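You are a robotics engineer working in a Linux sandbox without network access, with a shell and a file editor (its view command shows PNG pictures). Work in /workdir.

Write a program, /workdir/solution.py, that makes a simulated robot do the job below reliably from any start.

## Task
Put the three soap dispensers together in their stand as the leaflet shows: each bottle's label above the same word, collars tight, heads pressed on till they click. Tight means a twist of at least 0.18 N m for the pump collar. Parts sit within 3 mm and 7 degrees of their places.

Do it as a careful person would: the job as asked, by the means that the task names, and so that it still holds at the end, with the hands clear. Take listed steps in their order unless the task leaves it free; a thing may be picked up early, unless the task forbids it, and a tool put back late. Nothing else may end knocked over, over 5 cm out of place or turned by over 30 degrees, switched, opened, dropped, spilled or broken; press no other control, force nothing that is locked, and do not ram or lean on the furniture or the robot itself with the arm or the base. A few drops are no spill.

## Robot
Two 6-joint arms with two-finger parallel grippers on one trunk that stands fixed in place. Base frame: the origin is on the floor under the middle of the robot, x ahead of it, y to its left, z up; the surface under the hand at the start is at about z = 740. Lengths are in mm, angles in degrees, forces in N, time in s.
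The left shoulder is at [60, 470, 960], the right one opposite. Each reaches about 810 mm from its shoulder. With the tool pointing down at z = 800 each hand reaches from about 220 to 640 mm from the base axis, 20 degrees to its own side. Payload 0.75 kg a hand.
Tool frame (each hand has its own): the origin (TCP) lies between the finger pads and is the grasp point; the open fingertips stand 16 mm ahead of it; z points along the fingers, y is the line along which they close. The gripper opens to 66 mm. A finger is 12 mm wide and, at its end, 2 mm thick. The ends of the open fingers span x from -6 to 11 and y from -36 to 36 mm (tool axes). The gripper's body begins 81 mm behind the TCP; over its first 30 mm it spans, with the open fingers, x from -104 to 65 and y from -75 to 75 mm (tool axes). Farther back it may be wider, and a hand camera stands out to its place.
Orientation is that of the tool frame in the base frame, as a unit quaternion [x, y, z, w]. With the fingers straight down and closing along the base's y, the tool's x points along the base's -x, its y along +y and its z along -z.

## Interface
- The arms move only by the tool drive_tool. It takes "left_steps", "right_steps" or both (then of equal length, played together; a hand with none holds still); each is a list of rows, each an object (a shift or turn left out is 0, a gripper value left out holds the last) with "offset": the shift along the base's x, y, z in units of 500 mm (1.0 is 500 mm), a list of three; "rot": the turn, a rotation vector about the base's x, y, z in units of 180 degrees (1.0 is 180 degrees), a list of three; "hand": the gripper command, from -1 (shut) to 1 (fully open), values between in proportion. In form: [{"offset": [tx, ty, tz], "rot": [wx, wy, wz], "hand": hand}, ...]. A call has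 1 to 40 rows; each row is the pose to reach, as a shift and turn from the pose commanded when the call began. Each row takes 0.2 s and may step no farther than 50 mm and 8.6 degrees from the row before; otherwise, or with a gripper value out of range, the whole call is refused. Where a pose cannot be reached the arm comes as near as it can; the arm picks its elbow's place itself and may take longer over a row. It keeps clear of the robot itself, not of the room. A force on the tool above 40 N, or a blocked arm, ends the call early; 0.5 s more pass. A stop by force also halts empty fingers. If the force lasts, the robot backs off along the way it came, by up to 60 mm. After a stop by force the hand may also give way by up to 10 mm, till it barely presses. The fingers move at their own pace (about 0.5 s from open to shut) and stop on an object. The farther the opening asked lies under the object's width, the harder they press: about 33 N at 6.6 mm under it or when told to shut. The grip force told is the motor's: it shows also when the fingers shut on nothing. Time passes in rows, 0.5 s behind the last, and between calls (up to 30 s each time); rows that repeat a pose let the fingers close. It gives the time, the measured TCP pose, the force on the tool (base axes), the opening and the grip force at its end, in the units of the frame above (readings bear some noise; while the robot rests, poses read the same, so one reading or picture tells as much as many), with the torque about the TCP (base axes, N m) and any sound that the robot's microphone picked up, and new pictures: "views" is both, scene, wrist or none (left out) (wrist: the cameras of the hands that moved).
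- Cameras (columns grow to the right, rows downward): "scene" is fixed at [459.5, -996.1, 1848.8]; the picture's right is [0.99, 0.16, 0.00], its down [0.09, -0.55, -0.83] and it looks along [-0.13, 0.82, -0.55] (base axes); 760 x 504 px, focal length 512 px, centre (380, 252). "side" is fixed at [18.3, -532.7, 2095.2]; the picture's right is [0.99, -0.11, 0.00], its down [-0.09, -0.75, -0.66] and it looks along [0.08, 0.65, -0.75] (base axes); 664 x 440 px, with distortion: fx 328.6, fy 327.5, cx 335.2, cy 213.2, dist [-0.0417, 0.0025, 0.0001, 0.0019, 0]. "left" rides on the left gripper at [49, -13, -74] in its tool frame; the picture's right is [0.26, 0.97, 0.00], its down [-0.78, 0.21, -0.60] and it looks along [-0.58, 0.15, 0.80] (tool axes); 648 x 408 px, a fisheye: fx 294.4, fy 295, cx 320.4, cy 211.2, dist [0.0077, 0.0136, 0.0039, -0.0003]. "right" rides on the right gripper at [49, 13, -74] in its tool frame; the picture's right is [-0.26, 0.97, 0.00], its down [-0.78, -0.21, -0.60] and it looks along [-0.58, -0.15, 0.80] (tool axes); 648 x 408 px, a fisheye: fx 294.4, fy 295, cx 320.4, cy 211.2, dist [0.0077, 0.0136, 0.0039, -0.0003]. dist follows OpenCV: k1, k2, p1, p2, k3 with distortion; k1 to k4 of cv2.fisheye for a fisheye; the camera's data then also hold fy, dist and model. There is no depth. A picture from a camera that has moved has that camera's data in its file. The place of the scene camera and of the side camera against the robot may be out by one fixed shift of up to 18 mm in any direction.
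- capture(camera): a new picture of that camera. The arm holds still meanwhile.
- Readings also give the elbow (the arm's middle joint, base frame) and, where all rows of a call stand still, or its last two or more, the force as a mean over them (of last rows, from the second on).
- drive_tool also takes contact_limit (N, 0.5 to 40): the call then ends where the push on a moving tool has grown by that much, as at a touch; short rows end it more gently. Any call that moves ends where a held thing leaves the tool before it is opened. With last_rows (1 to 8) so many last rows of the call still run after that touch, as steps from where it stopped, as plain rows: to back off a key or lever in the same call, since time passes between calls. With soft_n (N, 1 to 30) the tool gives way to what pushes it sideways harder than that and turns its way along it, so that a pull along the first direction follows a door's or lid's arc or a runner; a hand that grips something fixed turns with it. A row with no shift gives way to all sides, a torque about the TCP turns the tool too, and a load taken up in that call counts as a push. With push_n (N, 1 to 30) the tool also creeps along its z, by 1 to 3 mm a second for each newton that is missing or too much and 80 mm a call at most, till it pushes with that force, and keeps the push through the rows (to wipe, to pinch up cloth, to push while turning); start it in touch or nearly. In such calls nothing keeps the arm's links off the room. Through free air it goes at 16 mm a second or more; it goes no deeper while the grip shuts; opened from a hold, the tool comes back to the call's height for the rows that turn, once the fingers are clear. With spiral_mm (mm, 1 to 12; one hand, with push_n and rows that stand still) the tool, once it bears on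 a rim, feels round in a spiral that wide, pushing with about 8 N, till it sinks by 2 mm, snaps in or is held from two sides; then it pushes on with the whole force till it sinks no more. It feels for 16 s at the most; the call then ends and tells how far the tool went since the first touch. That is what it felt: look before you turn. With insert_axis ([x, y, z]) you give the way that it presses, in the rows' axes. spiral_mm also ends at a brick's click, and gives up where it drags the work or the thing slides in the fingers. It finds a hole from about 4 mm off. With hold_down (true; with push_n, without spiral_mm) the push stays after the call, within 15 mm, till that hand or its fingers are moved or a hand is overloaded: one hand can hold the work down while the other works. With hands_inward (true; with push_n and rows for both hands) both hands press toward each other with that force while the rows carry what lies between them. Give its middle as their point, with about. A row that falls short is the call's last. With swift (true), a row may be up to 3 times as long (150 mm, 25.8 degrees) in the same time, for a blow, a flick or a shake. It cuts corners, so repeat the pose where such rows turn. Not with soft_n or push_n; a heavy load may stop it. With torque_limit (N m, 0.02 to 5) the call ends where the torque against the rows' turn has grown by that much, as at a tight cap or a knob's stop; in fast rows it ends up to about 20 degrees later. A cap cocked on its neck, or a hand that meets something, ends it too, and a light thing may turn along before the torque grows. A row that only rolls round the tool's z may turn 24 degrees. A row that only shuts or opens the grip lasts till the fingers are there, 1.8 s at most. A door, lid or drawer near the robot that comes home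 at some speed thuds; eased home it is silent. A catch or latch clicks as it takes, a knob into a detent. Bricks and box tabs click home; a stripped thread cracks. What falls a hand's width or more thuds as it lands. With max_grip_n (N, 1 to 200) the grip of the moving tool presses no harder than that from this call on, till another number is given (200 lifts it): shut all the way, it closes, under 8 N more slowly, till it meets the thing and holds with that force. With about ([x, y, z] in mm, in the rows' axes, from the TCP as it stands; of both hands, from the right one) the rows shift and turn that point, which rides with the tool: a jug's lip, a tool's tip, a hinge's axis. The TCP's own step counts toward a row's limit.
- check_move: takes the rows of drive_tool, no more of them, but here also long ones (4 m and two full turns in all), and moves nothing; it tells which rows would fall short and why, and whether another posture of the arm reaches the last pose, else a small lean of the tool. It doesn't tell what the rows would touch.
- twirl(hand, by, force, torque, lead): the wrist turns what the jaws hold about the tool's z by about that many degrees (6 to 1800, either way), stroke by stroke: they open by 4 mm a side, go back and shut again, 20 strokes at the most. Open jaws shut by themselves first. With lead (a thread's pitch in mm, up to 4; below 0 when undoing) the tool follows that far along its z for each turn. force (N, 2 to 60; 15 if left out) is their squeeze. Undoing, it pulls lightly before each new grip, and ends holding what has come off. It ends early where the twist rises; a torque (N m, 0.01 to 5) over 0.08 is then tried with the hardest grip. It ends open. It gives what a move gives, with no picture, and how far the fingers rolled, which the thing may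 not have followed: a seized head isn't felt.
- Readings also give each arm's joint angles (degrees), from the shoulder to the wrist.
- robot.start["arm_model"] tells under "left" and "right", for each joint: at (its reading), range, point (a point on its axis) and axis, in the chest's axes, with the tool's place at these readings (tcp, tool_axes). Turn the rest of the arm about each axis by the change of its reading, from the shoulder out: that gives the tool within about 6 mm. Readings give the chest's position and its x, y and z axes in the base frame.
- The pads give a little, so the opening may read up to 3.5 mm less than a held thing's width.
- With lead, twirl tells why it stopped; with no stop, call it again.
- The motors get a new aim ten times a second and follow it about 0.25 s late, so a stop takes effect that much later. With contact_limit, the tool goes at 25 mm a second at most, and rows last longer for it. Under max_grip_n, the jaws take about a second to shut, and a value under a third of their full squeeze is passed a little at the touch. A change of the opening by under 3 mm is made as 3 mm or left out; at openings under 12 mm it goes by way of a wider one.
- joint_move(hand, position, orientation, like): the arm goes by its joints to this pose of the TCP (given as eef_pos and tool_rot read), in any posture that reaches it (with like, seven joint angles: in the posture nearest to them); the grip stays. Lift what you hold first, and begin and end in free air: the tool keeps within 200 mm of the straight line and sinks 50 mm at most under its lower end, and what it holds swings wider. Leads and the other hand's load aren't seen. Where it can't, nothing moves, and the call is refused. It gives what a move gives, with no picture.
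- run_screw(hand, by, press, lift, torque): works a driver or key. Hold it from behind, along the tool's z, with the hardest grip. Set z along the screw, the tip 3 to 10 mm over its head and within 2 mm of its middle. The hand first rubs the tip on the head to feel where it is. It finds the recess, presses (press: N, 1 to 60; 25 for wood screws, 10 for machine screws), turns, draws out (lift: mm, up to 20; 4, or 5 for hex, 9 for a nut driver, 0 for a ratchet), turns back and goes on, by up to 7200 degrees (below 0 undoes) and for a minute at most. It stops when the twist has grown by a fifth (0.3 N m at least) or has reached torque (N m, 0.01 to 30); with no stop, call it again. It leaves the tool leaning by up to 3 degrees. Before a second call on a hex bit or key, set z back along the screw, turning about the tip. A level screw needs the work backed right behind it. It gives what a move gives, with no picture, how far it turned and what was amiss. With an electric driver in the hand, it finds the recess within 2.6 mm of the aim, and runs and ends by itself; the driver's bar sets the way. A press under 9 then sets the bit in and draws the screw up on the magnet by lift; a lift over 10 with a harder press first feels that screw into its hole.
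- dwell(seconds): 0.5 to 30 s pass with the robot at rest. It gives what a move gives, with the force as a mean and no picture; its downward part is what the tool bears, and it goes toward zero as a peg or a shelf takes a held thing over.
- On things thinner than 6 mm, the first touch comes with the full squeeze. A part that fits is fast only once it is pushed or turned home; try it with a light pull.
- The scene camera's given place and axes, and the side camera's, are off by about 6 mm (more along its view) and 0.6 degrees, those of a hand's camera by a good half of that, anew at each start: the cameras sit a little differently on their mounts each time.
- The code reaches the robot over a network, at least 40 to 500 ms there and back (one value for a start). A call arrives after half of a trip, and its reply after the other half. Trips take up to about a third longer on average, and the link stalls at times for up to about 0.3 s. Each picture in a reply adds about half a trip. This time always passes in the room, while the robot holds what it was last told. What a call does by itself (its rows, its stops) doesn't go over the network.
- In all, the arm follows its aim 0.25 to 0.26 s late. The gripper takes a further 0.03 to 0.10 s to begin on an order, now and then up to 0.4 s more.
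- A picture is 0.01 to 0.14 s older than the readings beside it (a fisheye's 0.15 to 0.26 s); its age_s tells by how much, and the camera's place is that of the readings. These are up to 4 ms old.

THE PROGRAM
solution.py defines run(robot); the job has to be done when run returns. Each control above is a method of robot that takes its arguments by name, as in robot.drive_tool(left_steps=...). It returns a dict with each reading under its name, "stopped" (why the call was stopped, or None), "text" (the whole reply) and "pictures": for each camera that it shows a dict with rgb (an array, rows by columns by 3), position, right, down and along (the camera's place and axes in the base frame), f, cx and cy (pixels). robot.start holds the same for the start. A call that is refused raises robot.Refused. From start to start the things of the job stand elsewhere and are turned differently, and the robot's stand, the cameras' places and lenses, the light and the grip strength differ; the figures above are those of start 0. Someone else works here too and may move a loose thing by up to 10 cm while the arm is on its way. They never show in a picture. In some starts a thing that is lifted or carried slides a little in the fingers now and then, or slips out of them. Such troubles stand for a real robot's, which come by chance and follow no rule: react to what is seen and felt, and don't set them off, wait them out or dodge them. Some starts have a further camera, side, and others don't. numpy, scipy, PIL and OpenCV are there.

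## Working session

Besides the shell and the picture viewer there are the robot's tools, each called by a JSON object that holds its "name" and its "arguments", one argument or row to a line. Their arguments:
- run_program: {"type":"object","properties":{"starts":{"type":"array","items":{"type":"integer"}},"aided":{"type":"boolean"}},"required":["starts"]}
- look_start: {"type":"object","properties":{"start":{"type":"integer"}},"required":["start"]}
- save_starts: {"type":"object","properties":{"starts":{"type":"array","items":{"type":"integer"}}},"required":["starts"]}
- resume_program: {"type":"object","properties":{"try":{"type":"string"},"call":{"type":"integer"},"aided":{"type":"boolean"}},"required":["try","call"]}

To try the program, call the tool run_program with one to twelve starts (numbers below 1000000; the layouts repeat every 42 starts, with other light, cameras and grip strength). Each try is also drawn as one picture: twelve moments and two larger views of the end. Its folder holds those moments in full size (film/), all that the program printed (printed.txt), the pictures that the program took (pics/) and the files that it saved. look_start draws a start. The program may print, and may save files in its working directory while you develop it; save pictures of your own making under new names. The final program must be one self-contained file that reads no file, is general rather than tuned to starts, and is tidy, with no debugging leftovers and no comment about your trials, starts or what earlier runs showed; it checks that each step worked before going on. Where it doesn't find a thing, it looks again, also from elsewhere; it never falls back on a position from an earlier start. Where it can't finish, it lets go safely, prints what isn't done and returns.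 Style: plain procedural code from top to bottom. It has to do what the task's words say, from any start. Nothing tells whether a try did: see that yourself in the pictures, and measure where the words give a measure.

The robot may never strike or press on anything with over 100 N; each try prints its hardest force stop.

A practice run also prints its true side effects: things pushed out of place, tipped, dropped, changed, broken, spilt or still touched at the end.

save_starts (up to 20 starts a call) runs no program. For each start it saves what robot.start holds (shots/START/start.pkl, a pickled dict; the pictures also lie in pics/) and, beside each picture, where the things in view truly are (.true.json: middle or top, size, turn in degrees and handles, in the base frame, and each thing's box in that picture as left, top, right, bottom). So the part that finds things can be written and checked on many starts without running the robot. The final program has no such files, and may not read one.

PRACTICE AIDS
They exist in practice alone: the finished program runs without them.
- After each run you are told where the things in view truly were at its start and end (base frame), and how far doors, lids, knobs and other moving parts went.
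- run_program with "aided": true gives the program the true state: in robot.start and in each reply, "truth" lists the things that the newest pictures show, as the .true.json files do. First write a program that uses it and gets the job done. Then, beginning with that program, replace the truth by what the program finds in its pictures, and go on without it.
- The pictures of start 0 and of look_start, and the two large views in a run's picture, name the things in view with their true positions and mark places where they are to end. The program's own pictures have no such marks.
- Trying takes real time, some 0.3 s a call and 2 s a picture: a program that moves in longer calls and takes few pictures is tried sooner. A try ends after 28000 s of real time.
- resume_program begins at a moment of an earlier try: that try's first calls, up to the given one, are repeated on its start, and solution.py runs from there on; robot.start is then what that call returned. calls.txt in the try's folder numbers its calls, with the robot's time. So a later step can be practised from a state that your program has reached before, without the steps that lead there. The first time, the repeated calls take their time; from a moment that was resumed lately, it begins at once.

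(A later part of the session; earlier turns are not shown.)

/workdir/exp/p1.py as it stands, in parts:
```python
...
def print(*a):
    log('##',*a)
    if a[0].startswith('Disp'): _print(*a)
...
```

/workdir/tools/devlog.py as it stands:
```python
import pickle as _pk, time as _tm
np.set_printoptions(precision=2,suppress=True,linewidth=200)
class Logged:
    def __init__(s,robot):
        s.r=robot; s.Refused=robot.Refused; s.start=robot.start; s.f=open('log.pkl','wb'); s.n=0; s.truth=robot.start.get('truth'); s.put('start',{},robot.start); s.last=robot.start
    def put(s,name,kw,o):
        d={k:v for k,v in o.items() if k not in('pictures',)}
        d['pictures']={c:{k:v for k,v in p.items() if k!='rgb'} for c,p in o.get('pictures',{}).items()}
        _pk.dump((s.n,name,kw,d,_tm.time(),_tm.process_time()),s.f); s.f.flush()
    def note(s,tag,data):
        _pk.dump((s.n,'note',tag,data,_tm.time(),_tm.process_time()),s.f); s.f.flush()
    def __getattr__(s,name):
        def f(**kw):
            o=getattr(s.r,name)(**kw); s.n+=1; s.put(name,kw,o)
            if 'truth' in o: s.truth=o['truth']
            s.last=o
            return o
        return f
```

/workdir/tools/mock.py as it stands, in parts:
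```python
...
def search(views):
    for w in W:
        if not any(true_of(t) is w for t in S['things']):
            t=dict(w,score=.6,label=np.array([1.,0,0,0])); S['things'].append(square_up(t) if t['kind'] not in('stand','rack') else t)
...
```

View /workdir/runs/021_start1163/film.png

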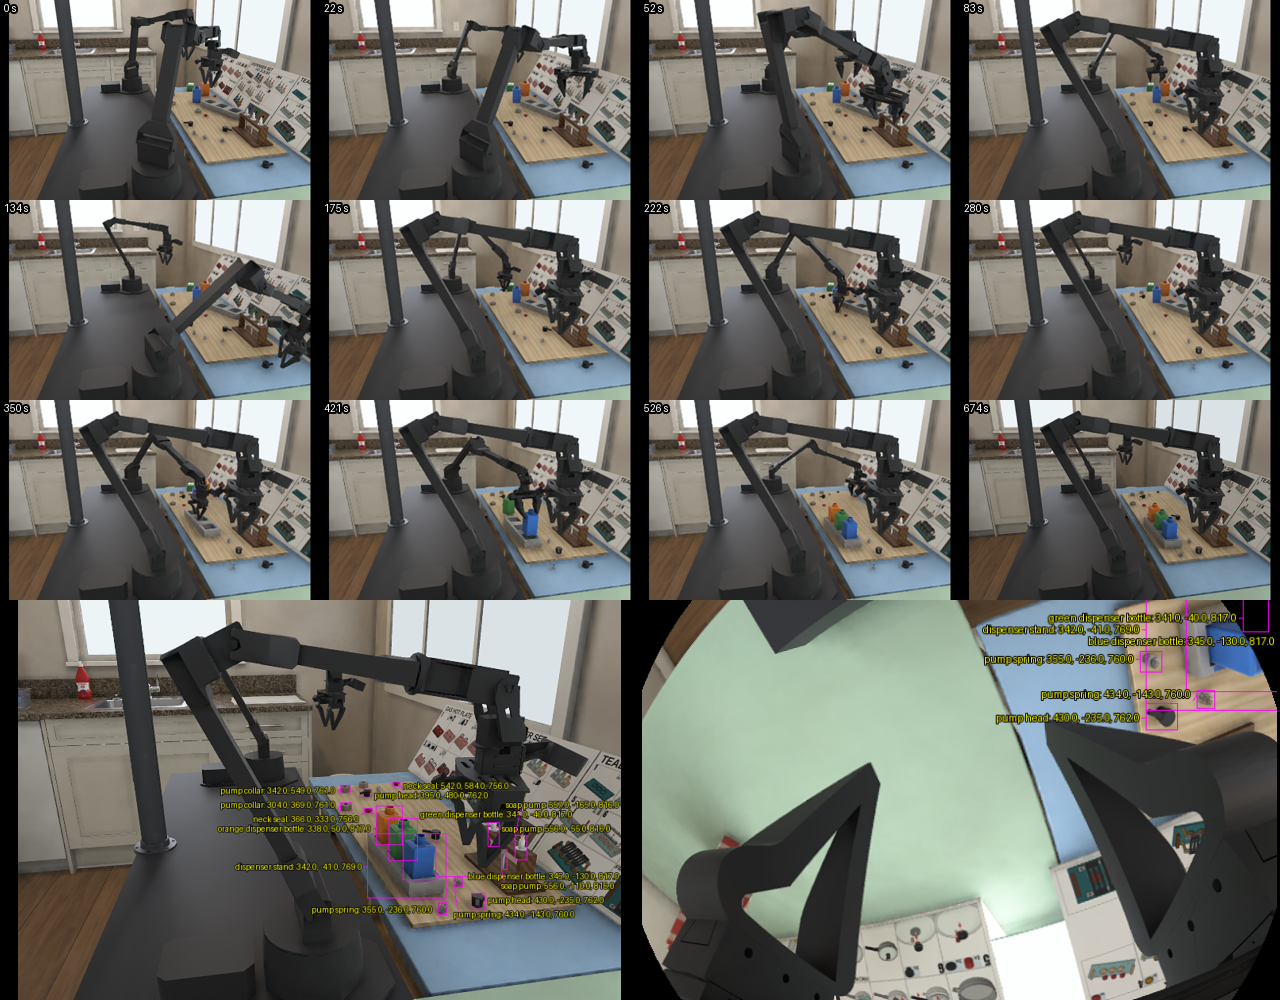

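```bash
cd /workdir; cat src/a_kin.py | sed -n 20,108p; python - <<'E'
import glob,re
for d in sorted(glob.glob('runs/02[23]_*')):
    out=[];cur=None
    for l in open(d+'/dev.txt'):
        if 'TIGHTEN' in l: cur=[]; out.append(cur)
        m=re.search(r'turn (\d+) twist (\S+) (\S+) \[(.*)\] ?(STOP)?',l)
        if m and int(m[1])>692: cur.append('%s%s:%s'%('!' if m[5] else '',m[1][1:],m[2].replace('0.','.')))
        if re.search(r'  tighten collar',l) and cur: cur.append(re.search(r'd (\[.*?\])',l)[1].replace('  ',' '))
    for c in out: print(d[-4:],' '.join(c))
E
```

```text
WRIST_TO_TCP = 199.75
S = {}


class Trouble(Exception):
    pass


def unit(v):
    v = np.asarray(v, float)
    return v / (np.linalg.norm(v, axis=-1, keepdims=True) + 1e-12)


def norm(v):
    return np.linalg.norm(v, axis=-1)


def wrap(angle):
    return (angle + 180) % 360 - 180


def rot_z(angle):
    c, s = np.cos(np.radians(angle)), np.sin(np.radians(angle))
    return np.array([[c, -s, 0], [s, c, 0], [0, 0, 1]])


def rot_y(angle):
    c, s = np.cos(np.radians(angle)), np.sin(np.radians(angle))
    return np.array([[c, 0, s], [0, 1, 0], [-s, 0, c]])


def rot(vector):
    return cv2.Rodrigues(np.radians(np.asarray(vector, float)))[0]


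def rotvec(R):
    return Rotation.from_matrix(R).as_rotvec(degrees=True)


def heading(v):
    return np.degrees(np.arctan2(v[1], v[0]))


def tool_frame(yaw, tilt=0.):
    """Fingers down; the camera looks toward yaw and the fingers lean that way by tilt."""
    return rot_z(yaw) @ rot_y(-tilt) @ DOWN


def shoulder(hand):
    return np.array([60., -470. * SIDE[hand], 960.])


def links(hand, q):
    """Elbow, wrist, TCP and the frames that carry the six joint axes."""
    s = SIDE[hand]
    R1 = rot_z(s * q[0])
    elbow = shoulder(hand) + R1 @ rot_y(q[1]) @ [60., 0., 300.]
    R3 = R1 @ rot_y(q[1] + q[2])
    wrist = elbow + 300 * R3[:, 2]
    R4 = R3 @ rot_z(s * q[3])
    R6 = R4 @ rot_y(q[4]) @ rot_z(s * q[5])
    axes = np.array([s * UP, R1[:, 1], R1[:, 1], s * R3[:, 2], R4[:, 1], s * R6[:, 2]])
    return elbow, wrist, wrist + WRIST_TO_TCP * R6[:, 2], R6, axes


def forward(hand, q):
    return links(hand, q)[2:4]


def jacobian(hand, q, point):
    """Shift of a point on the tool (mm) and turn of the tool (degrees) per degree of each joint."""
    elbow, wrist, _, _, axes = links(hand, q)
    pivots = np.array([shoulder(hand), shoulder(hand), elbow, wrist, wrist, wrist])
    return np.vstack([np.cross(axes, point - pivots).T * np.pi / 180, axes.T])


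def inverse(hand, p, R):
    s = SIDE[hand]
    w = p - WRIST_TO_TCP * R[:, 2] - shoulder(hand)
    upper, crank = np.hypot(60, 300), np.degrees(np.arctan2(60, 300))
    c = (w @ w - upper ** 2 - 300 ** 2) / (600 * upper)
    if abs(c) > 1:
        return None
    bend = np.arccos(c)
    lean = np.degrees(np.arctan2(np.hypot(w[0], w[1]), w[2]) - np.arctan2(300 * np.sin(bend), upper + 300 * c))
    M = (rot_z(heading(w)) @ rot_y(lean + np.degrees(bend))).T @ R
    return np.array([s * heading(w), lean - crank, np.degrees(bend) + crank, s * heading(M[:, 2]),
                     np.degrees(np.arccos(np.clip(M[2, 2], -1, 1))), s * heading([-M[2, 0], M[2, 1]])])

1183 95:.16 !36:-.01 36:.31 36:.43 [0.8 0.7 1.2]
1183 95:.02 !34:-.06 34:.25 35:.44 [ 0.5 -0.5 0.8]
1183 95:.03 !30:.00 31:.19 32:.35 [-0.2 -0.7 0.6]
1184 95:-.00 !33:.02 33:.25 34:.43 [ 0.9 -0.2 1.2]
1184 95:.01 !46:-.02 47:.16 48:.30 [0.2 0.3 2.1]
1184 95:.03 !43:.02 44:.18 45:.29 46:.40 [-0.3 0.1 -0.1]
1186 95:.05 !41:.05 41:.25 42:.44 [ 0.4 -0.  1.5]
1186 95:.12 !38:-.04 38:.22 39:.42 [ 0.5 -0.1 1.4]
1186 95:-.01 !33:.01 33:.26 34:.43 [ 0.8 -0.7 1.1]
1189 95:-.01 !33:.05 33:.19 34:.38 [-0.5 -0.9 -0.3]
1189 95:.03 !36:.01 36:.16 37:.40 [-0.  0.5 -0. ]
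1189 96:-.00 !33:.06 34:.18 35:.24 37:.32 [ 0.7 0.6 -0.2]
1192 95:.06 !51:.05 51:.21 52:.42 [-0.4 -0.6 0.3]
1192 95:.12 !33:-.04 34:.19 34:.48 [-0.3 -0.4 -0.1]
1192 95:.02 !35:.08 35:.29 [0.9 0.9 0.6]
1195 96:-.01 !35:-.04 35:.16 36:.38 [ 0.8 -0.6 0.1]
1195 95:.07 !34:-.02 34:.27 35:.43 [ 0.6 -0.5 0.9]
1195 95:.07 !33:-.03 34:.22 34:.45 [ 0.2 -0.5 -0.4]
1197 95:.04 !34:.02 34:.20 35:.36 [0.5 0.1 0.2]
1197 95:.04 !55:-.01 56:.20 56:.36 [ 1.1 -0.  1. ]
1197 96:.01 !35:.05 36:.23 37:.35 [-0.8 -0.8 -0.3]
1199 95:.07 !36:.03 36:.20 37:.29 39:.45 [ 0.5 -1.1 0.5]
1199 95:-.00 !33:-.02 33:.10 35:.26 36:.39 [ 0.3 0.7 -0.1]
1199 95:.05 !36:-.01 36:.16 37:.32 [-0.3 0.6 -1.3]
1204 95:.05 !39:-.03 39:.21 40:.50 [0.4 0.2 1.2]
1204 95:.06 !33:.01 33:.20 34:.46 [ 0.2 -0.3 -0.3]
1204 95:.12 !31:.01 32:.17 32:.52 [ 0.4 -0.8 1.2]
1207 95:-.01 !33:-.04 33:.14 34:.33 [ 0.2 -0.1 -0.3]
1207 95:.10 !57:-.01 57:.18 58:.39 [0.2 1.4 0.6]
1207 96:.09 !36:.05 37:.27 37:.46 [-0.1 0.4 -0.9]
1208 95:.08 !38:-.06 38:.20 39:.43 [-0.4 0.4 1.7]
1208 95:-.01 !34:.02 34:.22 35:.36 [ 0.7 -1.1 0.9]
1208 95:-.01 !40:-.02 40:.16 41:.37 [-0.4 -0.9 -0.7]
1216 94:.07 !46:-.01 47:.16 47:.34 [-0.  0.5 0.5]
1216 95:.10 !42:-.02 42:.20 43:.36 [ 0.8 -0.2 -0.2]
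1216 95:.03 !43:-.06 44:.22 44:.37 [ 0.6 -0.3 -0.1]
1218 95:.04 !37:-.06 37:.13 38:.25 40:.20 42:.17 45:.14 48:.05 51:.34 !23:-.07 24:.06 26:.00 28:-.03 31:.03 32:.06 34:.08 [ 4.1 -8.8 -1.4]
1218 
1218 95:.03 !47:-.05 48:.13 48:.34 [ 0.6 -0.4 0.2]
1218 95:.02 !34:.02 35:.21 36:.34 [ 0.7 -0.7 -0.3]
1219 95:.03 !44:-.04 45:.18 46:.32 [-0.1 -0.4 2.1]
1219 94:.05 !45:-.04 45:.23 46:.40 [-0.6 -0.4 1.6]
1219 95:.03 !37:-.03 37:.20 38:.32 [ 0.4 -0.8 -0.4]
1220 95:-.02 !38:.01 38:.29 [ 0. -0.2 -0.6]
1220 95:.03 !38:.02 38:.17 40:.43 [ 0.4 -0.5 -1.2]
1220 95:-.01 !32:-.05 32:.19 33:.35 [ 0.4 -1. -0.2]
1221 95:-.01 !32:-.04 33:.12 34:.33 [-0.4 -0.5 -1.2]
1221 95:-.07 !34:-.04 34:.21 35:.38 [ 0.1 -0.2 -0.8]
1221 95:.07 !32:.01 32:.21 33:.32 35:.42 [ 0.6 -0.7 -0.3]
1222 95:.03 !32:.01 32:.20 33:.29 34:.44 [-0.1 0.7 0.3]
1222 96:.01 !33:-.05 34:.15 35:.44 [0.8 0.4 1.5]
1222 95:.06 !35:-.06 35:.12 36:.41 [-0.3 -0.4 -0.5]
1223 95:.02 !33:.04 33:.17 34:.31 [ 0.4 -0.7 -0.8]
1223 95:.05 !39:-.02 39:.27 40:.42 [-0.  0.4 -0. ]
1223 95:.07 !36:-.03 37:.26 37:.43 [ 0.8 -0.5 0.9]
1226 95:.00 !33:.06 33:.20 34:.36 [0.2 1.2 1.6]
1226 96:-.00 !32:.03 33:.22 34:.32 [ 0.8 -0.4 1.8]
1226 95:.07 !41:-.04 41:.23 42:.37 [-0.4 -0.6 0.2]
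1227 95:.07 !56:.03 56:.25 57:.36 [ 0.9 -0.5 -1.3]
1227 95:.05 !39:.03 39:.22 40:.37 [ 0.5 -0.2 -0.2]
1227 95:-.00 !47:.02 48:.15 48:.39 [ 0.7 -0.5 -0.1]
1229 95:.05 !37:-.00 37:.18 37:.43 [ 0.4 0.2 -1.8]
1229 95:.12 !35:.02 35:.23 36:.45 [ 0.1 0.7 -2. ]
1229 95:.03 !32:.03 32:.29 33:.35 [-0.7 -0. -0.5]
1235 95:.04 !31:-.02 32:.27 34:.35 [ 0.7 -0.3 -1.1]
1235 96:.01 !43:.03 43:.19 44:.29 [ 0.4 -0.3 0.3]
1235 95:.11 !34:.05 34:.25 35:.48 [ 0.1 0.1 -0.8]
1247 95:.03 !36:-.01 36:.17 37:.32 [-0.1 -1.1 0.2]
1247 95:.06 !52:-.01 53:.20 54:.40 [ 0.4 -0.4 -1. ]
1247 95:.07 !35:-.04 36:.17 37:.36 [-0.4 -0.4 0.1]
1249 95:.04 !32:.03 32:.20 33:.41 [-0.2 0.7 0.8]
1249 94:.10 !34:.02 34:.18 36:.33 37:.49 [0.6 1.2 0.2]
1249 95:-.02 !34:-.04 34:.27 [ 0.2 -0.6 0.2]
```

```bash
cd /workdir; ls; wc -l src/*.py; cat tools/build.sh; ls exp tools
```

```text
__pycache__
exp
pics
runs
shots
solution.py
src
src_old1
src_old2
src_old3
src_old4
src_old5
src_old6
src_old7
src_old8
start0
tools
view
   108 src/a_kin.py
   209 src/b_motion.py
   173 src/c_camera.py
   183 src/d_shapes.py
   158 src/e_room.py
   228 src/f_plan.py
   312 src/g_find.py
   193 src/h_search.py
   457 src/i_handle.py
   132 src/j_stand.py
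    65 src/k_run.py
  2218 total
#!/bin/bash
# usage: build.sh expfile
cd /workdir; cat src/*.py tools/devlog.py exp/dev.py "$@" > solution.py; python -m py_compile solution.py && wc -l solution.py
exp:
common.py
dev.py
e1.py
e2.py
e3.py
e4.py
e5.py
e6.py
e7.py
p1.py
r1.py
t1.py

tools:
an1.py
an2.py
anch.py
anom.py
base0.py
build.sh
cal008.pkl
cal1.py
cal2.py
cal3.py
calls.py
cam0.py
devlog.py
dims.py
fitk.py
h.py
kin.py
kin0.py
load.py
mkscenes.py
mock.py
mock0.py
mont.py
rows.py
servo.py
sfm.py
slk.py
slkfit.py
sub.py
t1.py
t10.py
t11.py
t12.py
t13.py
t14.py
t15.py
t2.py
t3.py
t4.py
t5.py
t6.py
t7.py
t8.py
t9.py
tab.py
tab2.py
tips.py
```

```bash
cd /workdir; cat src/a_kin.py src/b_motion.py
```

```text
import functools
import itertools

import numpy as np
import cv2
from scipy import ndimage
from scipy.spatial.transform import Rotation

cv2.setNumThreads(1)

# ---------------------------------------------------------------- arm geometry

HANDS = ('left', 'right')
SIDE = {'left': -1, 'right': 1}
OTHER = {'left': 'right', 'right': 'left'}
UP = np.array([0., 0., 1.])
DOWN = np.diag([-1., 1., -1.])
JOINT_LOW = np.array([-120, -95, 24, -165, 14, -168.])
JOINT_HIGH = np.array([120, 70.5, 148, 165, 121, 168.])
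WRIST_TO_TCP = 199.75
S = {}


class Trouble(Exception):
    pass


def unit(v):
    v = np.asarray(v, float)
    return v / (np.linalg.norm(v, axis=-1, keepdims=True) + 1e-12)


def norm(v):
    return np.linalg.norm(v, axis=-1)


def wrap(angle):
    return (angle + 180) % 360 - 180


def rot_z(angle):
    c, s = np.cos(np.radians(angle)), np.sin(np.radians(angle))
    return np.array([[c, -s, 0], [s, c, 0], [0, 0, 1]])


def rot_y(angle):
    c, s = np.cos(np.radians(angle)), np.sin(np.radians(angle))
    return np.array([[c, 0, s], [0, 1, 0], [-s, 0, c]])


def rot(vector):
    return cv2.Rodrigues(np.radians(np.asarray(vector, float)))[0]


def rotvec(R):
    return Rotation.from_matrix(R).as_rotvec(degrees=True)


def heading(v):
    return np.degrees(np.arctan2(v[1], v[0]))


def tool_frame(yaw, tilt=0.):
    """Fingers down; the camera looks toward yaw and the fingers lean that way by tilt."""
    return rot_z(yaw) @ rot_y(-tilt) @ DOWN


def shoulder(hand):
    return np.array([60., -470. * SIDE[hand], 960.])


def links(hand, q):
    """Elbow, wrist, TCP and the frames that carry the six joint axes."""
    s = SIDE[hand]
    R1 = rot_z(s * q[0])
    elbow = shoulder(hand) + R1 @ rot_y(q[1]) @ [60., 0., 300.]
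    R3 = R1 @ rot_y(q[1] + q[2])
    wrist = elbow + 300 * R3[:, 2]
    R4 = R3 @ rot_z(s * q[3])
    R6 = R4 @ rot_y(q[4]) @ rot_z(s * q[5])
    axes = np.array([s * UP, R1[:, 1], R1[:, 1], s * R3[:, 2], R4[:, 1], s * R6[:, 2]])
    return elbow, wrist, wrist + WRIST_TO_TCP * R6[:, 2], R6, axes


def forward(hand, q):
    return links(hand, q)[2:4]


def jacobian(hand, q, point):
    """Shift of a point on the tool (mm) and turn of the tool (degrees) per degree of each joint."""
    elbow, wrist, _, _, axes = links(hand, q)
    pivots = np.array([shoulder(hand), shoulder(hand), elbow, wrist, wrist, wrist])
    return np.vstack([np.cross(axes, point - pivots).T * np.pi / 180, axes.T])


def inverse(hand, p, R):
    s = SIDE[hand]
    w = p - WRIST_TO_TCP * R[:, 2] - shoulder(hand)
    upper, crank = np.hypot(60, 300), np.degrees(np.arctan2(60, 300))
    c = (w @ w - upper ** 2 - 300 ** 2) / (600 * upper)
    if abs(c) > 1:
        return None
    bend = np.arccos(c)
    lean = np.degrees(np.arctan2(np.hypot(w[0], w[1]), w[2]) - np.arctan2(300 * np.sin(bend), upper + 300 * c))
    M = (rot_z(heading(w)) @ rot_y(lean + np.degrees(bend))).T @ R
    return np.array([s * heading(w), lean - crank, np.degrees(bend) + crank, s * heading(M[:, 2]),
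                     np.degrees(np.arccos(np.clip(M[2, 2], -1, 1))), s * heading([-M[2, 0], M[2, 1]])])



# ---------------------------------------------------------------- moving the arms

# Degrees that each joint gives under one N m.
GIVE = np.array([.18, .18, .16, .55, .55, .55])
TIP = np.array([3., 0., 16.])


def take(reply):
    """Keep a reply's readings and hand pictures."""
    S['reply'] = reply
    S['snaps'] += 'snap' in reply.get('text', '').partition('heard')[2]
    for hand in HANDS:
        R = Rotation.from_quat(reply[hand + '_tool_rot']).as_matrix()
        q = inverse(hand, np.array(reply[hand + '_eef_pos']), R)
        if q is not None:
            S['q'][hand] = q
        if hand in reply.get('pictures', {}):
            keep_view(hand, reply['pictures'][hand])
    return reply


def pose(hand):
    return forward(hand, S['q'][hand] + S['offset'][hand])


def place_of(hand, point=TIP):
    p, R = pose(hand)
    return p + R @ point


def opening(hand):
    return S['reply'][hand + '_opening']


def joints_for(hand, p, R, point=TIP, margin=0.):
    """Joint readings that bring a point of the tool to p, or None where the arm can't."""
    q = inverse(hand, p - R @ point, R)
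    if q is None:
        return None
    q = q - S['offset'][hand]
    return q if np.all((q > JOINT_LOW + margin) & (q < JOINT_HIGH - margin)) else None


def sag_and_friction(hand, q):
    """How far each joint's command has to lead it to bear the arm's weight, and how much more to move it."""
    arm, tool = (np.degrees(jacobian(hand, q, point)[2]) / 500 for point in links(hand, q)[1:3])
    sag = arm * [0, 1.15, .69, 0, 0, 0] + (tool - arm) * [0, 0, .22, 1.36, .53, 0]
    return sag, np.array([.12, max(.3, .95 * abs(arm[1]) - .1), .38, .1, .14, .15])


def guess_aim(hand):
    """Where the command lies isn't told. At first, and after a move that was cut short, it is taken from the readings."""
    S['aim'][hand] = S['q'][hand] + sag_and_friction(hand, S['q'][hand])[0]
    S['trims'][hand] = 0


def trim_aim(hand, goal):
    """What the tool missed a goal by in free air tells how its command differs from the one reckoned."""
    (p, R), (goal_p, goal_R), (aim_p, aim_R) = (forward(hand, q) for q in (S['q'][hand], goal, S['aim'][hand]))
    S['trims'][hand] = count = min(S['trims'][hand] + 1, 8)
    aim = inverse(hand, aim_p + (p - goal_p) / count, aim_R @ rot(rotvec(goal_R.T @ R) / count))
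    S['aim'][hand] = S['aim'][hand] if aim is None else aim


def play(aims, gaps, **options):
    """Send commanded postures as rows, with an opening for each row (None holds it)."""
    for hand, postures in aims.items():
        p0, R0 = forward(hand, S['aim'][hand])
        options[hand + '_steps'] = rows = []
        for q, gap in zip(postures, gaps):
            p, R = forward(hand, q)
            rows.append({'offset': ((p - p0) / 500).tolist(), 'rot': (rotvec(R @ R0.T) / 180).tolist()})
            if gap is not None:
                rows[-1]['hand'] = float(np.clip(gap / 33 - 1, -1, 1))
    try:
        reply = take(S['robot'].drive_tool(**options))
    except S['robot'].Refused as why:
        for hand in aims:
            guess_aim(hand)
        raise Trouble('a move was refused: %s' % why)
    reply['whole'] = not reply['stopped'] and 'out of reach' not in reply['text']
    for hand, postures in aims.items():
        S['aim'][hand] = postures[-1]
        if not reply['whole']:
            guess_aim(hand)
    return reply


def unhindered(reply):
    if reply['stopped']:
        raise Trouble('a move ended early: %s' % reply['stopped'])


def drive(paths, gap=None, late=False, **options):
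    """Play joint paths, leading each joint by its sag and friction. Late: the fingers move only at the end."""
    count = max(len(path) for path in paths.values())
    aims = {}
    for hand, path in paths.items():
        last, aims[hand] = S['q'][hand], []
        sag = sag_and_friction(hand, last)[0]
        strain = S['aim'][hand] - last - sag
        for q in list(path) + [path[-1]] * (count - len(path)):
            sag, friction = sag_and_friction(hand, q)
            step = q - last
            most = np.minimum(12 * abs(step), 1.2) * (abs(step) > 1e-3)
            strain = strain + np.clip(friction * np.sign(step) - strain, -most, most)
            aims[hand].append(q + sag + strain)
            last = q
    return play(aims, [None if late else gap] * (count - 1) + [gap], **options)


def paced(hand, joints_at, speed):
    """Rows along a way (share 0 to 1) that start and end gently and keep within a row's limits."""
    for count in range(1, 39):
        share = np.arange(count + 1) / count
        share = share - .75 * np.sin(2 * np.pi * share) / (2 * np.pi)
        path = [joints_at(s) for s in share]
        if any(q is None for q in path):
            return None
        frames = [forward(hand, q) for q in path]
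        if all(norm(a[0] - b[0]) < speed and norm(rotvec(a[1] @ b[1].T)) < 6.5 for a, b in zip(frames, frames[1:])):
            return path[1:]
    return []


def swing_path(hand, goal, speed):
    """By the joints, but with the fingertips never under the lower end."""
    start = S['q'][hand]
    heights = [forward(hand, q)[0][2] for q in (start, goal)]

    def joints_at(share):
        q = start + share * (goal - start)
        p, R = forward(hand, q)
        level = inverse(hand, p + UP * max(0, np.interp(share, [0, 1], heights) - p[2]), R)
        return q if level is None else level
    return paced(hand, joints_at, speed)


def swing(goals, speed=34, **options):
    paths = {hand: swing_path(hand, q, speed) for hand, q in goals.items()}
    if not all(paths.values()):
        swing({hand: (S['q'][hand] + q) / 2 for hand, q in goals.items()}, speed)
        return swing(goals, speed, **options)
    return drive({hand: path + path[-1:] for hand, path in paths.items()}, **options)


def line_path(hand, p, R, point, speed):
    p0, R0 = place_of(hand, point), pose(hand)[1]
    turn = rotvec(R @ R0.T)
    return paced(hand, lambda s: joints_for(hand, p0 + s * (p - p0), rot(s * turn) @ R0, point, -6), speed)


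def slide(hand, p, R, point=TIP, speed=25, **options):
    """A point of the tool goes straight to p."""
    path = line_path(hand, p, R, point, speed)
    if not path:
        raise Trouble('the %s arm has no straight way there' % hand)
    return drive({hand: path + path[-1:]}, **options)


def settle(hand, p, R, point=TIP, across=.7, along=1.5, tries=5):
    """Small corrections. The shoulder sticks and jumps, so the other joints make them where they can."""
    for _ in range(tries):
        here, now = place_of(hand, point), pose(hand)[1]
        miss, turn = p - here, rotvec(R @ now.T)
        if norm(miss[:2]) < across and abs(miss[2]) < along and norm(turn) < 1.8:
            return True
        weight = np.array([2 / across, 2 / across, 2 / along, 1, 1, 1])
        J = jacobian(hand, S['q'][hand] + S['offset'][hand], here) * weight[:, None]
        wanted, best = np.r_[miss, turn] * weight, None
        for held, cost in (([], 4.), ([1], 1.), ([1, 2], 0.)):
            free = J.copy()
            free[:, held] = 0
            step = np.linalg.solve(free.T @ free + .05 * np.eye(6), free.T @ wanted)
            cost += norm(free @ step - wanted) ** 2
            if best is None or cost < best[0]:
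                best = cost, step
        drive({hand: [S['q'][hand] + np.clip(best[1], -1.5, 1.5)] * 2})
    return norm((p - place_of(hand, point))[:2]) < across


def hold_still(hand, gap=None, firm=1., **options):
    """Take the strain out of the arm, but for a share of what friction holds; then open or shut the fingers."""
    sag, friction = sag_and_friction(hand, S['q'][hand])
    start, rest = S['aim'][hand], S['q'][hand] + sag
    eased = rest + np.clip(start - rest, -firm * friction, firm * friction)
    strain = abs(eased - start).max()
    postures = [*np.linspace(start, eased, 2 + int(strain / 2))[1:]] + [eased] * (1 + (strain > .3))
    return play({hand: postures}, [None] * (len(postures) - 1) + [gap], **options)


def bear_down(hand, force, point, depth=0., **options):
    """Press a point of the tool straight down: each joint is led by as much as it gives under that force."""
    here, R = place_of(hand, point), pose(hand)[1]
    q = joints_for(hand, here - depth * UP, R, point, -20)
    torque = -force * np.degrees(jacobian(hand, q + S['offset'][hand], here)[2]) / 1000
    sag, friction = sag_and_friction(hand, q)
    goal = q + sag + GIVE * torque + friction * np.clip(torque, -1, 1)
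    postures = np.linspace(S['aim'][hand], goal, 2 + int(force / 6))[1:]
    return play({hand: [*postures, goal]}, [None] * (len(postures) + 1), **options)


def roll(hand, angle, step=22, **options):
    """Turn the last joint alone, clockwise as the tool looks."""
    start, count = S['aim'][hand], int(abs(angle) / step) + 1
    postures = np.linspace(start, start + [0, 0, 0, 0, 0, SIDE[hand] * angle], count + 1)[1:]
    return play({hand: postures}, [None] * count, **options)
```

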